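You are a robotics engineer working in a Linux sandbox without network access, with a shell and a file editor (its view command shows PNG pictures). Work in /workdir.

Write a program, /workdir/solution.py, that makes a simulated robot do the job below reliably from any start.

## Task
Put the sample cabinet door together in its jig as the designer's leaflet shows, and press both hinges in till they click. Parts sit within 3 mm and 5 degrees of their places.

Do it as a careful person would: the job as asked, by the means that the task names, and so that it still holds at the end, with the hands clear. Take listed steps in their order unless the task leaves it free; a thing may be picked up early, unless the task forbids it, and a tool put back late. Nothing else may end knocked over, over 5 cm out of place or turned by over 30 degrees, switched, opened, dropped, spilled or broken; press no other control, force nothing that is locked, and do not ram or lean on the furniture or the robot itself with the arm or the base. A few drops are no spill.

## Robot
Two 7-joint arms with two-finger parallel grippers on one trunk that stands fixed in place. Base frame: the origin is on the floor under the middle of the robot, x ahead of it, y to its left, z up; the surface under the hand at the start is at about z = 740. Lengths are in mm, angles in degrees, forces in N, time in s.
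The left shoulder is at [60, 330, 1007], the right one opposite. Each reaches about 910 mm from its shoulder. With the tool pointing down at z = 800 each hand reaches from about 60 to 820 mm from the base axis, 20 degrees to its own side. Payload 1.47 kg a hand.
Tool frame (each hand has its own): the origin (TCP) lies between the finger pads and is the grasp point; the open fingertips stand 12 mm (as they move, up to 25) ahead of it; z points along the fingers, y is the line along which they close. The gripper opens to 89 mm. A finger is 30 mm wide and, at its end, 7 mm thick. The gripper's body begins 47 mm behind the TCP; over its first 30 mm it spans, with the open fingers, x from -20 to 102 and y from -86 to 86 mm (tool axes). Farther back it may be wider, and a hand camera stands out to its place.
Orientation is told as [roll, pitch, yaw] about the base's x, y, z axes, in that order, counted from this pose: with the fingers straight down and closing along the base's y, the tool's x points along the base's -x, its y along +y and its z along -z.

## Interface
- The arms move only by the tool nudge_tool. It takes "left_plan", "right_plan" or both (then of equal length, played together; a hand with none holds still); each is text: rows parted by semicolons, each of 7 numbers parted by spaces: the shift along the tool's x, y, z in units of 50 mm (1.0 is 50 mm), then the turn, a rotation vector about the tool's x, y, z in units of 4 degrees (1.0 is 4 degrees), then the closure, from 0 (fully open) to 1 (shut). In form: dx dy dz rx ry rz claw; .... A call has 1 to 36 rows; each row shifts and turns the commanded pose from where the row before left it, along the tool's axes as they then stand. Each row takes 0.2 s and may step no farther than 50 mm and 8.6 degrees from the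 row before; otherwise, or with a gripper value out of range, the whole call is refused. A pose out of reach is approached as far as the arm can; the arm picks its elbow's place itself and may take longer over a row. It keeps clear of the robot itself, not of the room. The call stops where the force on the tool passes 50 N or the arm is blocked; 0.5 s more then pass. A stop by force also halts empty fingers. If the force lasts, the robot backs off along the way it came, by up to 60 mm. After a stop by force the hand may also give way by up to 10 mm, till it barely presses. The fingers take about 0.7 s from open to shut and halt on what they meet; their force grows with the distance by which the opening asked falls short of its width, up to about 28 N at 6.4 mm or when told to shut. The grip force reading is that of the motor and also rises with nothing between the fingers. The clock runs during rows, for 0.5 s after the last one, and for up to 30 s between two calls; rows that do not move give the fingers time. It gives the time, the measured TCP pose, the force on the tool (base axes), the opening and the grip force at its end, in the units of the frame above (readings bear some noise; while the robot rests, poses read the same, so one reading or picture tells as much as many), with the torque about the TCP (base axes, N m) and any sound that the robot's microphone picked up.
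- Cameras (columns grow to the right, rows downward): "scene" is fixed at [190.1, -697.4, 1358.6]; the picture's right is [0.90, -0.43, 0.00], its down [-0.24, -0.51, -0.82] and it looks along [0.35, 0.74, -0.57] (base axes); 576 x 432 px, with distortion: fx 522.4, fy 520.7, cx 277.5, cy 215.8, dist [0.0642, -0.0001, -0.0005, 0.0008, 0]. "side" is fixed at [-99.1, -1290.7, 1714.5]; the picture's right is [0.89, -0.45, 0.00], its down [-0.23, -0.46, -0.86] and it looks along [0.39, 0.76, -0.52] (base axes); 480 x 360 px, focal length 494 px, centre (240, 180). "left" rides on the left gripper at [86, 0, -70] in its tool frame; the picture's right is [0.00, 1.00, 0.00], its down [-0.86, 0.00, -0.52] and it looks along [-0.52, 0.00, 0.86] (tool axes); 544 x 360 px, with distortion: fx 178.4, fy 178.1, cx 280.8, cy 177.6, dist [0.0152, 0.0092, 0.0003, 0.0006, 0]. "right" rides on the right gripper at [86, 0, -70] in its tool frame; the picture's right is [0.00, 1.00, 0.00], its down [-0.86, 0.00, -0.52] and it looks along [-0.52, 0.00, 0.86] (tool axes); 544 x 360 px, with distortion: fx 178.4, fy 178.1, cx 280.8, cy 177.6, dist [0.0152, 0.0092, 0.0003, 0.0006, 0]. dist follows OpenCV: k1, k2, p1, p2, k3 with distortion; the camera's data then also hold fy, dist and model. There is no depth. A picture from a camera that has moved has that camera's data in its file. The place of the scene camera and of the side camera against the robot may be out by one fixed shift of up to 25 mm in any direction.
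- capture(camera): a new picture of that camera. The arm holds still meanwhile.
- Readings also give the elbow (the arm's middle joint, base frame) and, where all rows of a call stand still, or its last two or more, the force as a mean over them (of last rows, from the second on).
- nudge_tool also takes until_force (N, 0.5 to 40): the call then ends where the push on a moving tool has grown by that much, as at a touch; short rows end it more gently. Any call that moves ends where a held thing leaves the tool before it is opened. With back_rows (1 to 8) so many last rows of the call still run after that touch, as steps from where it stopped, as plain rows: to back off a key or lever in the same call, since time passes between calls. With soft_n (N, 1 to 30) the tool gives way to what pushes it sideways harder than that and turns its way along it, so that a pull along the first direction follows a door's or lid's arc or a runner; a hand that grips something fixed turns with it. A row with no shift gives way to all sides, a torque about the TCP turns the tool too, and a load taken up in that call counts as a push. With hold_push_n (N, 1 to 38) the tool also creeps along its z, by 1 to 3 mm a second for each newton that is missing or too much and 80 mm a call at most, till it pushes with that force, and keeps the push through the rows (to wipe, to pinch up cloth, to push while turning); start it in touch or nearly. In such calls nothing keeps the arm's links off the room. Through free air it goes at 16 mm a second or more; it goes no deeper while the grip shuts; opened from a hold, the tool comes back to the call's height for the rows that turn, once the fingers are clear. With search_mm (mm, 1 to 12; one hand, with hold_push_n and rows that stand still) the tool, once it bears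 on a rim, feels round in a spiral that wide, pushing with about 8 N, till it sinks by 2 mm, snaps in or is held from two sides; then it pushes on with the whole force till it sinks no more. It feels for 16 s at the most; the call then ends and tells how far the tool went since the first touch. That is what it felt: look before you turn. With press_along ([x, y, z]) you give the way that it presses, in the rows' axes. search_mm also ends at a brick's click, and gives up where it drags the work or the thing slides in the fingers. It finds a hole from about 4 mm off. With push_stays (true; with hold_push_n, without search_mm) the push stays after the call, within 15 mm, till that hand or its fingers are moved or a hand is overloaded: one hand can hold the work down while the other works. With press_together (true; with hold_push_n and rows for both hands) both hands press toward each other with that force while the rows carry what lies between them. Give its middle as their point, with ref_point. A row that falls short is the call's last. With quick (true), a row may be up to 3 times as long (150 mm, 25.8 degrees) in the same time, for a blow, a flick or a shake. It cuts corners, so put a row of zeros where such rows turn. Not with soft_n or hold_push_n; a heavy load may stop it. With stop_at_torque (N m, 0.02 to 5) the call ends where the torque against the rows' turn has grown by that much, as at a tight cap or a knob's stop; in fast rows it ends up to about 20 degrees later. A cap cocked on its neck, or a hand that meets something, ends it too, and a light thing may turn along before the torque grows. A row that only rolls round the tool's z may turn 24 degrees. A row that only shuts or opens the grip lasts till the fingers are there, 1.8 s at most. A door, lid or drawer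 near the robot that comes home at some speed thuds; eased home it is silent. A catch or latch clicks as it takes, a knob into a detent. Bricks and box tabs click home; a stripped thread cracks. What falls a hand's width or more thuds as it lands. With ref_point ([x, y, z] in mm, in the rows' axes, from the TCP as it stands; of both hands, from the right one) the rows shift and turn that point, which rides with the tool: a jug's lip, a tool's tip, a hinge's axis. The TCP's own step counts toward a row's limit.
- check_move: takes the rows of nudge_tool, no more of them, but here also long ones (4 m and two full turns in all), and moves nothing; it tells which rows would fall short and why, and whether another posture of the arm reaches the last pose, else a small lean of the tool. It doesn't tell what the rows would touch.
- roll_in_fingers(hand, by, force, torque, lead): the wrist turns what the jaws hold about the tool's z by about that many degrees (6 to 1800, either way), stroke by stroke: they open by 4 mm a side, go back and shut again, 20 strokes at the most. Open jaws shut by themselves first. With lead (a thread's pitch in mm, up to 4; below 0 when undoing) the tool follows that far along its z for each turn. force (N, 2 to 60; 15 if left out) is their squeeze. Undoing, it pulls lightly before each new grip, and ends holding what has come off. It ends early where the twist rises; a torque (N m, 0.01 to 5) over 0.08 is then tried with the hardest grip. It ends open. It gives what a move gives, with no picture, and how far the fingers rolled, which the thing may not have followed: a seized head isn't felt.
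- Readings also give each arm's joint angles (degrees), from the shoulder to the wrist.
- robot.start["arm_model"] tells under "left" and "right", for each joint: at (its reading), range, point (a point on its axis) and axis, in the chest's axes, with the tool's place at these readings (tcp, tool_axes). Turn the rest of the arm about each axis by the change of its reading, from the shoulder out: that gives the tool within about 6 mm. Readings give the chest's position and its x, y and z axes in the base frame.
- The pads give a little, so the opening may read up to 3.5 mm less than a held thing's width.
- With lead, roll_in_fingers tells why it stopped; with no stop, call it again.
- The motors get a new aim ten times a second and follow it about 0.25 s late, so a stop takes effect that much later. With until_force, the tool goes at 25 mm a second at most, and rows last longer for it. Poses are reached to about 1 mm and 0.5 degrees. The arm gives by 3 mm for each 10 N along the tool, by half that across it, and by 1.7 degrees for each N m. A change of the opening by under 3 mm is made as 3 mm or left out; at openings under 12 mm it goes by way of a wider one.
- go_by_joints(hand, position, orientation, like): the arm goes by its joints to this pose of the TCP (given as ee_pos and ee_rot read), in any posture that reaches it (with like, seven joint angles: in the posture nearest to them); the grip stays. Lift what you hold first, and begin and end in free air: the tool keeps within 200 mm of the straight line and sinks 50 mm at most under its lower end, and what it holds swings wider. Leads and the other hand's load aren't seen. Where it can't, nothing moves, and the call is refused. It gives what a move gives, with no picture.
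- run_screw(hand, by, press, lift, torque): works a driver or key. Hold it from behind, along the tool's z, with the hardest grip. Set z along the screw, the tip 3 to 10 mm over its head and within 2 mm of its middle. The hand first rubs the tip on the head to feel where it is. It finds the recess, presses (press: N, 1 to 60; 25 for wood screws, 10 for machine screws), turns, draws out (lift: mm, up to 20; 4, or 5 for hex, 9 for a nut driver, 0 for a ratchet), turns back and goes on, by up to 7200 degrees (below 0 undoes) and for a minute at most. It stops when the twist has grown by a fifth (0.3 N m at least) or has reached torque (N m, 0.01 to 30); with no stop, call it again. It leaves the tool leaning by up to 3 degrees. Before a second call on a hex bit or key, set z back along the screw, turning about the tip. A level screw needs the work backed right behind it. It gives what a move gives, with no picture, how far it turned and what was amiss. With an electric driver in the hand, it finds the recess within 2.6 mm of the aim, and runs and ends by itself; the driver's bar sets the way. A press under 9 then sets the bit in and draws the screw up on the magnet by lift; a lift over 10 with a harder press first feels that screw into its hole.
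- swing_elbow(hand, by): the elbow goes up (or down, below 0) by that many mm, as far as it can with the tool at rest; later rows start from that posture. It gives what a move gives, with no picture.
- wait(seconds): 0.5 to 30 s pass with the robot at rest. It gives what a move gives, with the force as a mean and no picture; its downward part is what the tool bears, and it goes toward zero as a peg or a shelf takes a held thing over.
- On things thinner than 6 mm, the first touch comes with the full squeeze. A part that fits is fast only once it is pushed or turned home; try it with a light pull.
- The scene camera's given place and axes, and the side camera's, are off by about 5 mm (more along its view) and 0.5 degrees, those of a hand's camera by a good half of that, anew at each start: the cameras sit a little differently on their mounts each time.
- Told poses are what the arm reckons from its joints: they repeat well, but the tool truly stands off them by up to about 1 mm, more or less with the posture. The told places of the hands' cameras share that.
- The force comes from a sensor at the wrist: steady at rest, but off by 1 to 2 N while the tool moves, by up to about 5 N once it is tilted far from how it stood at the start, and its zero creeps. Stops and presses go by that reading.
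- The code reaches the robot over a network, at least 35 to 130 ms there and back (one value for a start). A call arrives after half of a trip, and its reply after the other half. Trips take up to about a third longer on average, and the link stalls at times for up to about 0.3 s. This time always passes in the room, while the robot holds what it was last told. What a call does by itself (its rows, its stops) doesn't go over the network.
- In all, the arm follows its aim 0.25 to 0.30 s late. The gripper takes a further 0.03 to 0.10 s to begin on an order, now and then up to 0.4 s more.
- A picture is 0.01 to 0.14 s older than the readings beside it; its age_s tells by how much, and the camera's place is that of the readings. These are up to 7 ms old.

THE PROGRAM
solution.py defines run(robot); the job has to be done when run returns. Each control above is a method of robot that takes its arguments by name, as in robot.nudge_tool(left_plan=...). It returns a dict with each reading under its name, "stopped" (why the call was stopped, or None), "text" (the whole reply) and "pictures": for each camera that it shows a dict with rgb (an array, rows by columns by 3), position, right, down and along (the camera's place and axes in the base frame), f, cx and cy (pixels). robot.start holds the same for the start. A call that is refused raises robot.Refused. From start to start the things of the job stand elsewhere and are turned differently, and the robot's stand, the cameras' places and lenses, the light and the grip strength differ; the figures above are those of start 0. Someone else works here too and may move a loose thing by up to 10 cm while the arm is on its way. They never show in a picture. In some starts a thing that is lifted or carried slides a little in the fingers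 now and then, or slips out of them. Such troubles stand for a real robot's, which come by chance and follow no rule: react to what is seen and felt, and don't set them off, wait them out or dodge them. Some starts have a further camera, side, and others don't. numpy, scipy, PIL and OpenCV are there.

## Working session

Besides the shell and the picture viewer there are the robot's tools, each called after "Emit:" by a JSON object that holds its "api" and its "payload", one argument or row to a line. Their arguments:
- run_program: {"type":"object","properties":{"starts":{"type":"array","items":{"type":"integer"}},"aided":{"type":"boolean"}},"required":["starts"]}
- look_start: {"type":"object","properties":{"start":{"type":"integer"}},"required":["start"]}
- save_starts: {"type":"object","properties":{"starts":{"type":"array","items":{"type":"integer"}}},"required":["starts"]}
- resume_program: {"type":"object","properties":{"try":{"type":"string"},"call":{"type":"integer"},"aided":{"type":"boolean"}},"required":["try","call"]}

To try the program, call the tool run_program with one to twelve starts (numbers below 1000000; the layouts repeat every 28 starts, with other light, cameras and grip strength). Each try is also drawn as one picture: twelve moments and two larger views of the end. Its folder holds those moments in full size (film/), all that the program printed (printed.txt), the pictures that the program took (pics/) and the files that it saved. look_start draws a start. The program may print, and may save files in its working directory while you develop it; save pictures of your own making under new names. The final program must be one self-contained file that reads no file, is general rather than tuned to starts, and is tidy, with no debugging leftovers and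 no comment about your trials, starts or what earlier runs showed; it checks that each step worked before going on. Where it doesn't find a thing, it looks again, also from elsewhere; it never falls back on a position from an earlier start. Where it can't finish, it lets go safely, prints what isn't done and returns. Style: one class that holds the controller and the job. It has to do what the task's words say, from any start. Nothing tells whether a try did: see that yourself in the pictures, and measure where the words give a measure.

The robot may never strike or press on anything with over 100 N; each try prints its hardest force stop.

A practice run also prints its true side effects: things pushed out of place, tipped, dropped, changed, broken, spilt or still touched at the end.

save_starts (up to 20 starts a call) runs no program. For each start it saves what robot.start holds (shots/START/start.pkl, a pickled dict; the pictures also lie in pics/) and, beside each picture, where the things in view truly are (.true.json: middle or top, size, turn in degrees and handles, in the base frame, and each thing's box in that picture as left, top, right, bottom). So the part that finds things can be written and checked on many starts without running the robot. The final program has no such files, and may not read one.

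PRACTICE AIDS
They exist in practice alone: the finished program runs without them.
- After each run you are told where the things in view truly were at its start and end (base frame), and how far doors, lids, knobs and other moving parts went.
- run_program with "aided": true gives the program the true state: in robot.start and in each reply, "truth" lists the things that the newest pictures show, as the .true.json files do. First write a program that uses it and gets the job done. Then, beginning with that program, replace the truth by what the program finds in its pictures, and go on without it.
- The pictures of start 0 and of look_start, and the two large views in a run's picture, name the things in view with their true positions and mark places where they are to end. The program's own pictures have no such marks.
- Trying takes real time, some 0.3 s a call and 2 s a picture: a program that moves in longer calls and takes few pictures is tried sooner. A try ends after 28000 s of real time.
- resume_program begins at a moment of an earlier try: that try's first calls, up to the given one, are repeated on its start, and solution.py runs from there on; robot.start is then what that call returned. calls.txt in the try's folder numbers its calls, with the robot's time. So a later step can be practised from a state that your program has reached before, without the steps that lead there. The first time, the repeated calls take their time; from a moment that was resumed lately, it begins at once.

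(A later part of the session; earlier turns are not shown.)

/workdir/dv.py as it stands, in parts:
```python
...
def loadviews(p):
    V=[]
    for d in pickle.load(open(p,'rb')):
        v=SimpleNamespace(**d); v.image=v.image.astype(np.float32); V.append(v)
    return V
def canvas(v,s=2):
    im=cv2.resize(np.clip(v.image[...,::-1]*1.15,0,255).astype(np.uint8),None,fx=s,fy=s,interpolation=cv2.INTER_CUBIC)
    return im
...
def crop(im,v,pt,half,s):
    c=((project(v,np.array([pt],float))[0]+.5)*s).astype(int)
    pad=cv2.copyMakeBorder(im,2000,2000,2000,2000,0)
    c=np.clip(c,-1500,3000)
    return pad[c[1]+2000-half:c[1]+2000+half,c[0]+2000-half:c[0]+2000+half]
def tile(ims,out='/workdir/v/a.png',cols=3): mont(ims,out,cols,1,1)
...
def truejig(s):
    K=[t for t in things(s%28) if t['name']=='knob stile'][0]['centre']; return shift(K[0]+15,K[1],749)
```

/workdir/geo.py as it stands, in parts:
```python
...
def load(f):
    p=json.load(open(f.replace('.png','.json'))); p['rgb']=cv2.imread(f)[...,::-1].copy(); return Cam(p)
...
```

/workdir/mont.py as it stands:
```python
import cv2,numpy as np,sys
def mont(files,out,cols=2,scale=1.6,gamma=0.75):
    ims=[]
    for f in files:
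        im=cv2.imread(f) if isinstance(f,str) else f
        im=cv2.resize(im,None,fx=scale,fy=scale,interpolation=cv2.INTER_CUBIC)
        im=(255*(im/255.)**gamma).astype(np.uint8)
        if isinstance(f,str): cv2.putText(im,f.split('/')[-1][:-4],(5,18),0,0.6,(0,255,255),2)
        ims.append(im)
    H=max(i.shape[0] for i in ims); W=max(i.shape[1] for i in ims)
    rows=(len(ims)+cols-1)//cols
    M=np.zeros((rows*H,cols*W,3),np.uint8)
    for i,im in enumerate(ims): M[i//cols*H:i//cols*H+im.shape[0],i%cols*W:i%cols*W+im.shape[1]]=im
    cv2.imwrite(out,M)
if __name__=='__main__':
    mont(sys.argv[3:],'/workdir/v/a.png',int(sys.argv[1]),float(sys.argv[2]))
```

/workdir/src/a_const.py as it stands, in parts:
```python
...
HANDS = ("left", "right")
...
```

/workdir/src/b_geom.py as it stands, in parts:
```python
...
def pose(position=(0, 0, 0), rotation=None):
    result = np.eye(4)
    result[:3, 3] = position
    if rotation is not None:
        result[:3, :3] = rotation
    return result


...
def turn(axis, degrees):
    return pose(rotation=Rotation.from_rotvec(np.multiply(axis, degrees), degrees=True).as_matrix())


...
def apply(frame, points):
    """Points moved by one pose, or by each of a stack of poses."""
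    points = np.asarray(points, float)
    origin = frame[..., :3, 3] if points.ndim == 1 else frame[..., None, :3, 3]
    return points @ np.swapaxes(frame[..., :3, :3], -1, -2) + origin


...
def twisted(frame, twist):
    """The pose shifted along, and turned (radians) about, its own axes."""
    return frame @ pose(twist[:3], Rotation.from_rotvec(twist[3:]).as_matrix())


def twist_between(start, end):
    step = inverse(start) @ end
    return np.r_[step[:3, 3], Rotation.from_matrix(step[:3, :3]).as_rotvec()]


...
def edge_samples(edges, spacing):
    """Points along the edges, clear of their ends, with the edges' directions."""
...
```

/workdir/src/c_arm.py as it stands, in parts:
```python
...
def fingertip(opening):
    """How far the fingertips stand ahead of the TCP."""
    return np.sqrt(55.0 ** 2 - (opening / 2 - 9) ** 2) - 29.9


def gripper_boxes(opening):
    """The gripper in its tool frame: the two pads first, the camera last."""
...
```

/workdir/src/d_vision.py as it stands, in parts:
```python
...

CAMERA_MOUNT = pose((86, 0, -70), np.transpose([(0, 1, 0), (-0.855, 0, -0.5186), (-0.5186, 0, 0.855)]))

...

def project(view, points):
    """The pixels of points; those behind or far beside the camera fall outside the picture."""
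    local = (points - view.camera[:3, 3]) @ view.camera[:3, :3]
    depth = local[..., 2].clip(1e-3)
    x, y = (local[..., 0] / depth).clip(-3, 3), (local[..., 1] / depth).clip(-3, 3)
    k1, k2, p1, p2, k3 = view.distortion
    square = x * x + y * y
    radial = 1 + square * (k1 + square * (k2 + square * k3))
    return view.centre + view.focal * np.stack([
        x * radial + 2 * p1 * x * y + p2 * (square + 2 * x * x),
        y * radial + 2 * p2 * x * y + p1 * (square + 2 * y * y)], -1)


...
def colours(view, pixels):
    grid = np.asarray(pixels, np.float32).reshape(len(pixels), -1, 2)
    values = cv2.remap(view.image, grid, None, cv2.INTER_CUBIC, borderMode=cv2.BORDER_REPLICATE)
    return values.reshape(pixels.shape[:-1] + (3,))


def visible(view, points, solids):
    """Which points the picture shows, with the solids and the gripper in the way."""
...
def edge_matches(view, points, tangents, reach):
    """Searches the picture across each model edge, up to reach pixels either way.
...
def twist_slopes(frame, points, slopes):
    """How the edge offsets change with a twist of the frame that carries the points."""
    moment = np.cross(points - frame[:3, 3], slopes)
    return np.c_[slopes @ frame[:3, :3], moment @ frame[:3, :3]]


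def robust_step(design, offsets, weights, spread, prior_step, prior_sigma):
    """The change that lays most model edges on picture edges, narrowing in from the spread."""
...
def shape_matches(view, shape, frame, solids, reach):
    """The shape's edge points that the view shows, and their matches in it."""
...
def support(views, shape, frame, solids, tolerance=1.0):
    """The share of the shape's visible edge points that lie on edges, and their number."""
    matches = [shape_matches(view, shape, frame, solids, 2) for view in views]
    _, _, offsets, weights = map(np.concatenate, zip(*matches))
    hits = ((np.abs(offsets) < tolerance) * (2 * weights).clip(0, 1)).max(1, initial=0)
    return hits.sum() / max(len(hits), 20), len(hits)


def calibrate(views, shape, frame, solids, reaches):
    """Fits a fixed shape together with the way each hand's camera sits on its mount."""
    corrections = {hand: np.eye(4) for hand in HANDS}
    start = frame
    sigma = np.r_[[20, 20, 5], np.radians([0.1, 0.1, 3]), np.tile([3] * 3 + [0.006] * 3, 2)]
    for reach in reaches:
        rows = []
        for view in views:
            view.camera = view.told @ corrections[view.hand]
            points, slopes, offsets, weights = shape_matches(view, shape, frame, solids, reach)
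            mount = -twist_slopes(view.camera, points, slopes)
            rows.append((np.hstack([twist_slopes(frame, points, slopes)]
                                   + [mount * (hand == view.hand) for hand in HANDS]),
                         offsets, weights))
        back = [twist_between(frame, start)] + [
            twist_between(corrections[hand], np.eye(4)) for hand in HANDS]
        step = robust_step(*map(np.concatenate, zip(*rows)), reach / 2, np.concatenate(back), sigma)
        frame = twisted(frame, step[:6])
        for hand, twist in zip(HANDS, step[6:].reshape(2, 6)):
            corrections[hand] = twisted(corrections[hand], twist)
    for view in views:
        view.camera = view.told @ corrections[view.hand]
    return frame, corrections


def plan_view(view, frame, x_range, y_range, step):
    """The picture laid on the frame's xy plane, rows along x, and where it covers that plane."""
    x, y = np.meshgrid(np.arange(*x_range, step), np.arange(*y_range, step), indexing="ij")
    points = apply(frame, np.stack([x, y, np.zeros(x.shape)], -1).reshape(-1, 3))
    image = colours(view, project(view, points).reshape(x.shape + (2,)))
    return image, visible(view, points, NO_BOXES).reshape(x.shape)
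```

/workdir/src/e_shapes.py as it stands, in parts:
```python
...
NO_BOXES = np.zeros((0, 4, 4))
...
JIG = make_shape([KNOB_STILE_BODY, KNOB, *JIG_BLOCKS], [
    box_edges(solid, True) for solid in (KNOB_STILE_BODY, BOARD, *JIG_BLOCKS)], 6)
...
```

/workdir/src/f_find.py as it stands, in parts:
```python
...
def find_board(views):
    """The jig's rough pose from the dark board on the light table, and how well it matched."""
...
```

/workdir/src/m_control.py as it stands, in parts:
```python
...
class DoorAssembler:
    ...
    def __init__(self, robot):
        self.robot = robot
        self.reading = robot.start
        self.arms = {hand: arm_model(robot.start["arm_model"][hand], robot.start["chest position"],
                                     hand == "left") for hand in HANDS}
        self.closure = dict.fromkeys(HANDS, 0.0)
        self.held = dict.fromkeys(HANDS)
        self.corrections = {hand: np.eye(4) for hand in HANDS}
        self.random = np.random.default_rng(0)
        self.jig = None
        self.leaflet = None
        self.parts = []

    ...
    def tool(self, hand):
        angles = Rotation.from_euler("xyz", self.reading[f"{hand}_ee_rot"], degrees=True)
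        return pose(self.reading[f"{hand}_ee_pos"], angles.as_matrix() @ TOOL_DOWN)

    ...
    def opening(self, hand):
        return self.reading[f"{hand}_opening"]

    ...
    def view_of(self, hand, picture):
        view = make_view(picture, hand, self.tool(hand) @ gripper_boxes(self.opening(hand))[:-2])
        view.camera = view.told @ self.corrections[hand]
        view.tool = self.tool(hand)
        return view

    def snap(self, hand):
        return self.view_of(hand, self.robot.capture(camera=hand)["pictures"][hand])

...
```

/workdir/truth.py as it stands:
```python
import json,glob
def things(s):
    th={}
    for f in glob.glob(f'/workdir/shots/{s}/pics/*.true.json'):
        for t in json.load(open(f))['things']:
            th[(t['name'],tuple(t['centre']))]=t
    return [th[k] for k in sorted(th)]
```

```bash
cd /workdir && cat > t1.py <<'EOF'
exec(open('dv.py').read())
M=pose((86.2,0,-69.9),np.transpose([(0,1,0),(-0.8559,0,-0.5171),(-0.5171,0,0.8559)]))
def calib_fixed(V,J,reaches=(8,6,6,4,4,3,2,2,2)):
    C={}
    for h in HANDS:
        c=np.eye(4); W=[v for v in V if v.hand==h]
        for reach in reaches:
            rows=[]
            for v in W:
                v.camera=v.tool@M@c
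                p,s,o,w=shape_matches(v,JIG,J,NO_BOXES,reach); rows.append((-twist_slopes(v.camera,p,s),o,w))
            c=twisted(c,robust_step(*map(np.concatenate,zip(*rows)),reach/2,twist_between(c,np.eye(4)),np.array([3]*3+[.006]*3)))
        for v in W: v.camera=v.tool@M@c
        C[h]=c
    return C
gap=44.4; tip=fingertip(88.8); print(tip)
LINES={'A':((-14.1,gap,tip-32),(-14.1,gap,tip-5),X),'B':((-11,gap,tip-2.1),(11,gap,tip-2.1),Z),'C':((14,gap+3,tip-1),(14,gap+6.5,tip-1),Z),
 'D':((15,gap+7.7,tip-10),(15,gap+7.7,tip-3),Y),'E':((12,gap+10.8,tip-34),(12,gap+10.8,tip-14),Y)}
out={k:[] for k in LINES}; Cs=[]
for s in range(12):
    V=loadviews(f'runs/008_start{s}/views.pkl'); J=truejig(s)
    C=calib_fixed(V,J)
    for h in HANDS:
        tw=twist_between(np.eye(4),C[h]); Cs.append(np.r_[tw[:3],np.degrees(tw[3:])])
        if sum(v.hand==h for v in V)<4: continue
        for k,(a,b,d) in LINES.items():
            r=[]
            for side in (-1,1):
                m=np.array([1,side,1]); P,T=edge_samples(np.array([[a,b]])*m,1.5); rows=[]
                for v in V:
                    if v.hand!=h: continue
                    sl,o,w=edge_matches(v,apply(v.tool,P),T@v.tool[:3,:3].T,4); rows.append(((sl@(v.tool[:3,:3]@(d*m)))[:,None],o[:,:1],w[:,:1]))
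                r.append(robust_step(*map(np.concatenate,zip(*rows)),2,np.zeros(1),np.array([5.]))[0])
            out[k].append(r)
Cs=np.array(Cs); print('mean',Cs.mean(0),'std',Cs.std(0))
for k in out:
    a=np.array(out[k]); print(k,'median',np.median(a,0),'std',a.std(0),'sym std',a.mean(1).std().round(2),'mean',a.mean(0),a.mean().round(2))
EOF
python3 t1.py
```

```text
12.193229859444145
mean [ 0.1   0.57 -0.81 -0.05  0.05 -0.02] std [1.94 1.91 3.02 0.21 0.15 0.18]
A median [-0.6   0.41] std [0.42 0.48] sym std 0.31 mean [-0.55  0.53] -0.01
B median [ 0.11 -0.59] std [0.47 0.51] sym std 0.41 mean [ 0.12 -0.64] -0.26
C median [-0.05 -0.03] std [0.4  0.35] sym std 0.37 mean [-0.04 -0.03] -0.03
D median [-0.26  0.2 ] std [0.23 0.25] sym std 0.21 mean [-0.3  0.2] -0.05
E median [-0.25  0.26] std [0.28 0.29] sym std 0.24 mean [-0.24  0.28] 0.02
```

```bash
cd /workdir && python3 - <<'EOF'
s=open('src/d_vision.py').read()
a=s.index('CAMERA_MOUNT = '); b=s.index('def project(')
s=s[:a]+'''CAMERA_MOUNT = pose((86.2, 0, -69.9), Rotation.from_euler("ZX", (90, -31.14), degrees=True).as_matrix())
# The outline of one open finger as its hand's camera sees it, in the tool's frame.
FINGER_OUTLINE = np.array([
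    ((-14.1, 44.4, -20), (-14.1, 44.4, 7)), ((-11, 44.4, 9.8), (11, 44.4, 9.8)),
    ((14, 47.4, 11.2), (14, 50.9, 11.2)), ((15, 52.1, 2), (15, 52.1, 9)),
    ((12, 55.2, -22), (12, 55.2, -2))])


def make_view(picture, hand, tool, mount, opening):
    """A hand camera's picture, with the boxes of the gripper that stands in it."""
    image = np.asarray(picture["rgb"], np.float32)
    return SimpleNamespace(
        hand=hand, image=image * np.float32(200 / np.percentile(image.max(2), 97)),
        tool=tool, camera=tool @ mount, gripper=tool @ gripper_boxes(opening)[:-2],
        focal=np.array([picture["f"], picture.get("fy", picture["f"])]),
        centre=np.array([picture["cx"], picture["cy"]]),
        distortion=np.array(picture.get("dist", np.zeros(5)), float))


'''+s[b:]
a=s.index('def calibrate('); b=s.index('def plan_view(')
s=s[:a]+'''def calibrate(views, shape, frame, solids):
    """Fits a fixed shape together with the way each hand's camera sits on its mount.

    The shape settles how the cameras are turned, the open fingers how they are shifted.
    """
    mounts, start = dict.fromkeys(HANDS, CAMERA_MOUNT), frame
    fingers, directions = edge_samples(np.r_[FINGER_OUTLINE, FINGER_OUTLINE * (1, -1, 1)], 3)
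    sigma = np.r_[[20, 20, 2], np.radians([0.1, 0.1, 3]), np.tile([3] * 3 + [0.005] * 3, 2)]
    for stage, reach in enumerate((8, 6, 4, 6, 4, 3, 2, 2)):
        rows = []
        for view in views:
            view.camera = view.tool @ mounts[view.hand]
            matches = [(1, *shape_matches(view, shape, frame, solids, reach))]
            if stage > 2:
                points = apply(view.tool, fingers)
                matches.append((0, points, *edge_matches(
                    view, points, directions @ view.tool[:3, :3].T, reach)))
            for on_shape, points, slopes, offsets, weights in matches:
                mount = -twist_slopes(view.camera, points, slopes)
                rows.append((np.hstack([on_shape * twist_slopes(frame, points, slopes)]
                                       + [mount * (hand == view.hand) for hand in HANDS]),
                             offsets, weights))
        back = [twist_between(frame, start)] + [
            twist_between(mounts[hand], CAMERA_MOUNT) for hand in HANDS]
        step = robust_step(*map(np.concatenate, zip(*rows)), reach / 2, np.concatenate(back), sigma)
        frame = twisted(frame, step[:6])
        for hand, twist in zip(HANDS, step[6:].reshape(2, 6)):
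            mounts[hand] = twisted(mounts[hand], twist)
    for view in views:
        view.camera = view.tool @ mounts[view.hand]
    return frame, mounts


'''+s[b:]
open('src/d_vision.py','w').write(s)
s=open('src/m_control.py').read()
s=s.replace("self.corrections = {hand: np.eye(4) for hand in HANDS}","self.mounts = dict.fromkeys(HANDS, CAMERA_MOUNT)")
a=s.index("        view = make_view("); b=s.index("    def snap(")
s=s[:a]+"        return make_view(picture, hand, self.tool(hand), self.mounts[hand], self.opening(hand))\n\n"+s[b:]
open('src/m_control.py','w').write(s)
EOF
cat > t1.py <<'EOF'
exec(open('dv.py').read())
print(CAMERA_MOUNT)
for s in range(12):
    V=loadviews(f'runs/008_start{s}/views.pkl'); J=truejig(s)
    for v in V: v.camera=v.tool@CAMERA_MOUNT
    J0,_=find_board(V[:2])
    T,C=calibrate(V,JIG,J0,NO_BOXES); tw=twist_between(J,T)
    print(s,tw[:3],np.degrees(tw[3:]),*[np.r_[t[:3],np.degrees(t[3:])].round(1) for t in [twist_between(CAMERA_MOUNT,C[h]) for h in HANDS]],round(support(V,JIG,T,NO_BOXES,.3)[0],2))
EOF
python3 t1.py
```

```text
[[  0.    -0.86  -0.52  86.2 ]
 [  1.     0.     0.     0.  ]
 [  0.    -0.52   0.86 -69.9 ]
 [  0.     0.     0.     1.  ]]
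0 [-0.01 -0.44 -0.2 ] [-0.03  0.04 -0.07] [-2.5  1.8 -0.2  0.3 -0.3 -0. ] [-1.9 -0.2 -5.6 -0.1 -0.2 -0.1] 0.53
1 [ 0.35 -0.1   0.56] [ 0.04 -0.02  0.03] [ 0.6  0.3  4.4  0.1  0.1 -0. ] [ 3.6  1.9 -0.9 -0.1 -0.  -0. ] 0.54
2 [ 0.11 -0.21 -0.24] [ 0.03 -0.04 -0.08] [ 1.5  1.2 -0.4 -0.   0.1 -0.1] [-0.8  2.6 -1.1 -0.1  0.1  0. ] 0.52
3 [ 0.08 -0.51 -0.13] [ 0.01 -0.01  0.03] [-1.4  0.2  1.5 -0.1  0.  -0.3] [-0.9  3.6  1.7 -0.4  0.5 -0.2] 0.5
4 [-0.01 -0.03 -0.11] [0.03 0.01 0.03] [ 1.4  1.   1.4  0.2  0.  -0.1] [-3.9  1.4 -3.8 -0.4  0.1  0.2] 0.63
5 [-0.05  0.12 -0.45] [ 0.03  0.04 -0.03] [ 0.8  3.2 -3.4  0.2  0.1 -0. ] [ 0.8 -1.7 -4.2 -0.   0.2 -0.3] 0.58
6 [0.31 0.31 0.65] [ 0.01 -0.09  0.05] [-2.5 -0.1 -1.4  0.  -0.1  0.3] [ 0.7 -0.4  4.8 -0.4  0.1  0. ] 0.46
7 [-0.09 -0.27 -0.31] [-0.02  0.02 -0.04] [ 3.  -3.9 -3.8 -0.  -0.1  0.2] [-0.4 -1.7 -4.2  0.1  0.   0.1] 0.56
8 [ 0.09 -0.42 -0.01] [ 0.01 -0.   -0.08] [ 0.9 -0.1  0.1  0.1 -0.2  0.3] [ 1.5  1.8  2.6 -0.1  0.1 -0.1] 0.49
9 [ 0.07 -0.36 -0.01] [-0.01  0.02 -0.01] [-3.8  2.9  1.1 -0.   0.4  0.1] [ 1.3  1.7 -3.1 -0.1  0.3 -0.1] 0.57
10 [-0.14 -0.   -0.03] [ 0.01 -0.06  0.03] [-0.8  0.9 -5.4 -0.6  0.   0.1] [ 1.2 -2.2  1.8  0.3  0.2 -0.1] 0.55
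11 [ 0.42 -0.01  0.3 ] [ 0.06 -0.07  0.04] [-0.4 -1.9 -0.  -0.1  0.1  0.2] [-1.8  0.7 -1.4  0.   0.1 -0.1] 0.59
```

```bash
cd /workdir && cat >> dv.py <<'EOF'
import os
def dataset(s):
    c=f'/workdir/v/cache{s}.pkl'
    V=loadviews(sorted(glob.glob(f'/workdir/runs/0[01][089]_start{s}/views.pkl'))[-1])
    if not os.path.exists(c):
        for v in V: v.camera=v.tool@CAMERA_MOUNT
        pickle.dump(calibrate(V,JIG,truejig(s),NO_BOXES),open(c,'wb'))
    J,C=pickle.load(open(c,'rb'))
    for v in V: v.camera=v.tool@C[v.hand]
    return V,J,C
def truepose(t):
    return pose(t['centre'])@turn(Z,t['yaw'])
EOF
cat > t1.py <<'EOF'
exec(open('dv.py').read())
def col(V,P,J):
    out=[]
    for v in V:
        m=visible(v,P,J@JIG.solids)
        if m.sum()>=1: out.append(np.median(colours(v,project(v,P[m])).reshape(-1,3),0))
    return np.array(out).reshape(-1,3)
for s in (0,3,4,5,6,9):
    V,J,C=dataset(s); T=things(s)
    for h in HANDS:
        W=[v for v in V if v.hand==h]
        w=col(W,apply(J,[(x,y,45) for x in (-8,8) for y in range(-190,191,10)]),J); white=np.median(w,0)
        def f(P):
            c=col(W,np.array(P),J)/white
            if not len(c): return '-'
            return '%.2f/%.2f/%.2f'%tuple(np.median(np.c_[c[:,0],np.log(c[:,0]/c[:,2]),np.log(c[:,1]/c[:,2])],0))
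        r=[t for t in T if 'rail' in t['name'] and t['centre'][2]==760][0]; R=truepose(r)
        hg=[t for t in T if t['name']=='barrel hinge'][0]
        print(s,h[0],white.round(),'wvar',w[:,0].min().round(),w[:,0].max().round(),'rail',f(apply(R,[(0,0,11)])),'tenon',f(apply(R,[(0,63,4),(0,-63,4)])),'table',f(apply(J,[(x,y,-9) for x in(-210,215) for y in(-300,300)])),
          'board',f(apply(J,[(70,y,0) for y in(100,150,200)])),'blk',f(apply(J,[(-26,80,24),(26,80,24)])),'brass',f(np.array(hg['centre'])+[(0,0,2),(2,0,0),(0,2,0)]),'cream',f(apply(J,[(32,310,40)])),'teal',f(apply(J,[(-22,310,40)])))
EOF
python3 t1.py
```

```text
0 l [212. 200. 189.] wvar 205.0 225.0 rail 0.99/0.02/0.02 tenon 0.93/0.31/0.20 table 0.77/0.25/0.18 board 0.52/0.01/0.03 blk 0.89/0.41/0.26 brass 0.45/3.29/2.88 cream 0.95/0.18/0.14 teal 0.09/-1.48/-0.06
0 r [201. 189. 176.] wvar 194.0 228.0 rail 0.98/0.01/0.01 tenon 0.91/0.64/0.41 table 0.85/0.20/0.14 board 0.41/0.01/0.02 blk 0.85/0.42/0.27 brass 0.72/1.73/1.45 cream 0.97/0.15/0.11 teal 0.22/-0.62/0.01
3 l [212. 200. 185.] wvar 199.0 222.0 rail 0.97/-0.01/0.00 tenon 0.92/0.52/0.32 table 0.75/0.32/0.21 board 0.47/0.04/0.01 blk 0.89/0.46/0.28 brass 0.42/3.07/2.68 cream 0.91/0.21/0.15 teal 0.09/-1.31/-0.08
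3 r [205. 194. 183.] wvar 188.0 217.0 rail 1.03/-0.01/-0.01 tenon 0.93/0.58/0.37 table 0.79/0.23/0.14 board 0.33/0.07/0.02 blk 0.84/0.56/0.35 brass 0.53/nan/nan cream 0.90/0.23/0.15 teal 0.17/-0.71/-0.01
4 l [212. 200. 185.] wvar 205.0 234.0 rail 0.96/0.01/0.01 tenon 0.91/0.43/0.27 table 0.75/0.30/0.20 board 0.56/0.03/0.02 blk 0.89/0.43/0.28 brass 0.50/1.92/1.54 cream 0.96/0.18/0.14 teal 0.09/-1.43/-0.06
4 r [212. 204. 192.] wvar 185.0 247.0 rail 0.92/0.02/0.01 tenon 0.86/0.69/0.45 table 0.82/0.27/0.17 board 0.41/0.05/0.05 blk 0.85/0.50/0.33 brass 0.31/5.16/4.54 cream 1.11/0.14/0.10 teal 0.16/-0.76/-0.00
5 l [208. 199. 189.] wvar 205.0 233.0 rail 1.02/0.00/-0.01 tenon 1.00/0.23/0.13 table 0.82/0.20/0.12 board 0.64/0.06/0.02 blk 0.92/0.30/0.16 brass 0.58/2.75/2.36 cream 0.99/0.13/0.08 teal 0.11/-1.44/-0.08
5 r [208. 196. 185.] wvar 186.0 221.0 rail 0.97/-0.00/-0.01 tenon 0.95/0.41/0.23 table 0.86/0.15/0.09 board 0.45/0.06/0.01 blk 0.91/0.35/0.20 brass 0.63/2.53/2.18 cream 0.98/0.10/0.06 teal 0.25/-0.60/-0.02
6 l [215. 204. 190.] wvar 204.0 216.0 rail 0.97/-0.00/-0.00 tenon 0.97/0.40/0.23 table 0.75/0.24/0.17 board 0.58/0.08/0.05 blk 0.88/0.34/0.21 brass 0.51/0.91/0.65 cream 0.95/0.14/0.10 teal 0.13/-1.14/-0.02
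6 r [198. 187. 171.] wvar 190.0 220.0 rail 1.04/-0.02/-0.00 tenon 1.00/0.41/0.24 table 0.87/0.20/0.14 board 0.49/0.10/0.07 blk 0.97/0.38/0.24 brass 0.92/0.46/0.31 cream 0.94/0.17/0.12 teal 0.21/-0.60/0.07
9 l [209. 190. 175.] wvar 204.0 218.0 rail 0.97/-0.01/0.00 tenon 0.97/0.25/0.15 table 0.86/0.16/0.12 board 0.63/0.07/0.05 blk 0.91/0.30/0.19 brass 0.57/0.72/0.51 cream 0.97/0.13/0.09 teal 0.14/-1.15/-0.03
9 r [199. 191. 175.] wvar 188.0 217.0 rail 1.02/-0.01/-0.01 tenon 0.96/0.41/0.25 table 0.86/0.16/0.11 board 0.49/0.08/0.06 blk 0.92/0.40/0.26 brass 0.77/1.10/0.83 cream 0.96/0.14/0.10 teal 0.20/-0.68/0.02/workdir/t1.py:16: RuntimeWarning: invalid value encountered in log
  return '%.2f/%.2f/%.2f'%tuple(np.median(np.c_[c[:,0],np.log(c[:,0]/c[:,2]),np.log(c[:,1]/c[:,2])],0))
/workdir/t1.py:16: RuntimeWarning: divide by zero encountered in divide
  return '%.2f/%.2f/%.2f'%tuple(np.median(np.c_[c[:,0],np.log(c[:,0]/c[:,2]),np.log(c[:,1]/c[:,2])],0))
```

```bash
cd /workdir && cat > t1.py <<'EOF'
exec(open('dv.py').read())
ims=[]
for s in (0,3,4,6,9):
    V,J,C=dataset(s); T=things(s)
    for t in [t for t in T if t['name']=='barrel hinge'][:1 if s!=6 else 2]:
        c=np.array([t['centre']],float)
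        W=sorted([v for v in V if visible(v,c,J@JIG.solids)[0]],key=lambda v:np.linalg.norm(v.camera[:3,3]-c))[:6]
        for v in W:
            im=canvas(v,7); ims.append(crop(im,v,c[0],130,7))
        ims+= [ims[-1]*0]*(6-len(W))
tile(ims,cols=6)
EOF
python3 t1.py
```

```text
bash:  2454 Killed                     python3 t1.py
```

View /workdir/v/a.png

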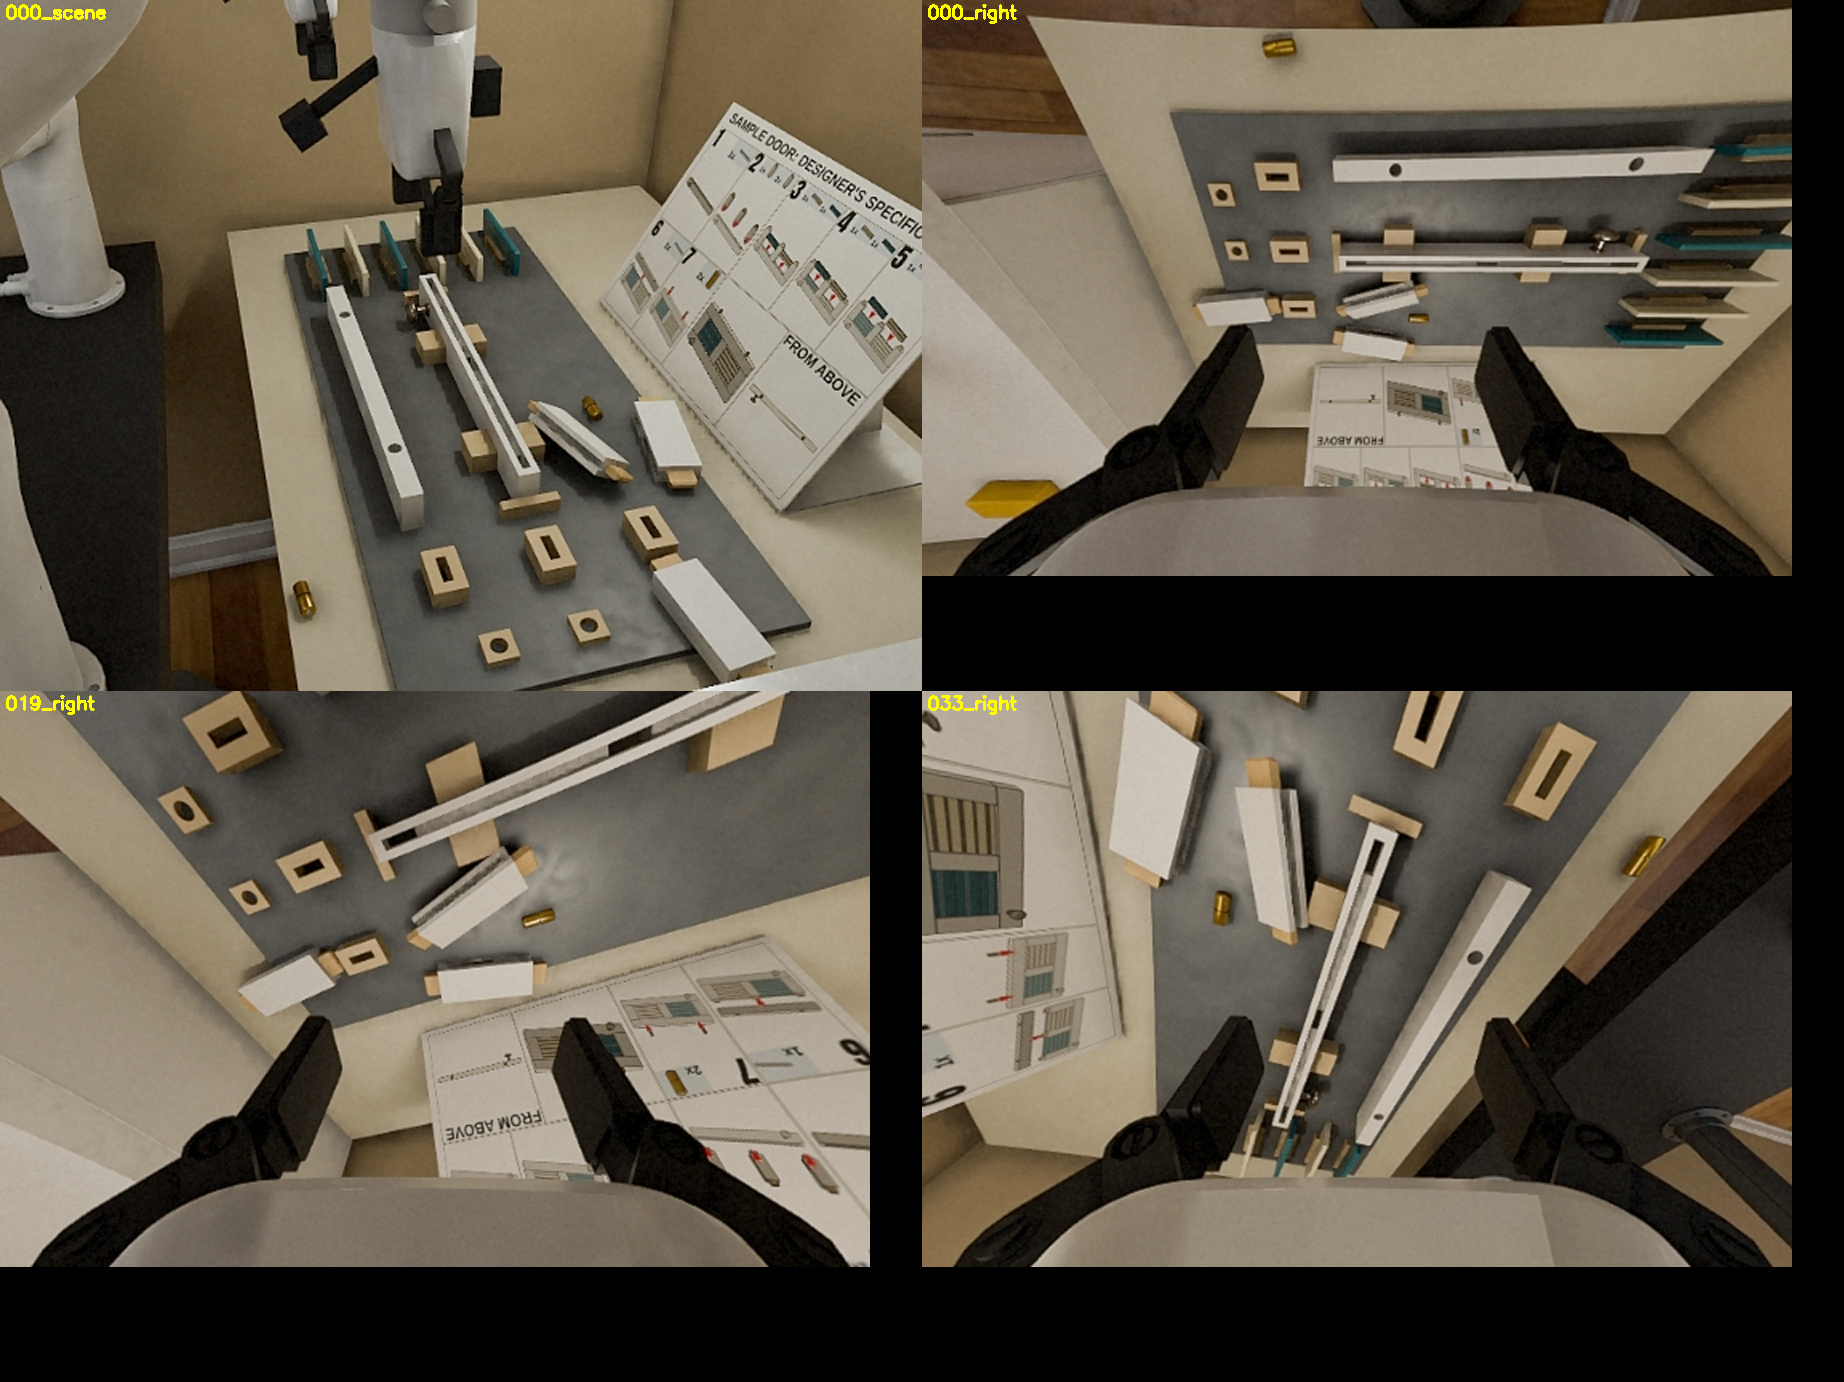

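```bash
cd /workdir && cat >> dv.py <<'EOF'
def zoomview(v,pt,half,s):
    """a view cropped round a point and enlarged; draw on it with s=1"""
    c=project(v,np.array([pt],float))[0]
    M=np.array([[s,0,half-s*c[0]],[0,s,half-s*c[1]]])
    w=SimpleNamespace(**vars(v)); w.image=cv2.warpAffine(v.image,M,(2*half,2*half),flags=cv2.INTER_CUBIC)
    w.focal=v.focal*s; w.centre=(v.centre-c)*s+half
    return w,canvas(w,1)
EOF
sed -i 's/im=canvas(v,7); ims.append(crop(im,v,c\[0\],130,7))/ims.append(zoomview(v,c[0],110,6)[1])/' t1.py && rm v/a.png && python3 t1.py
```

```text
(no output)
```

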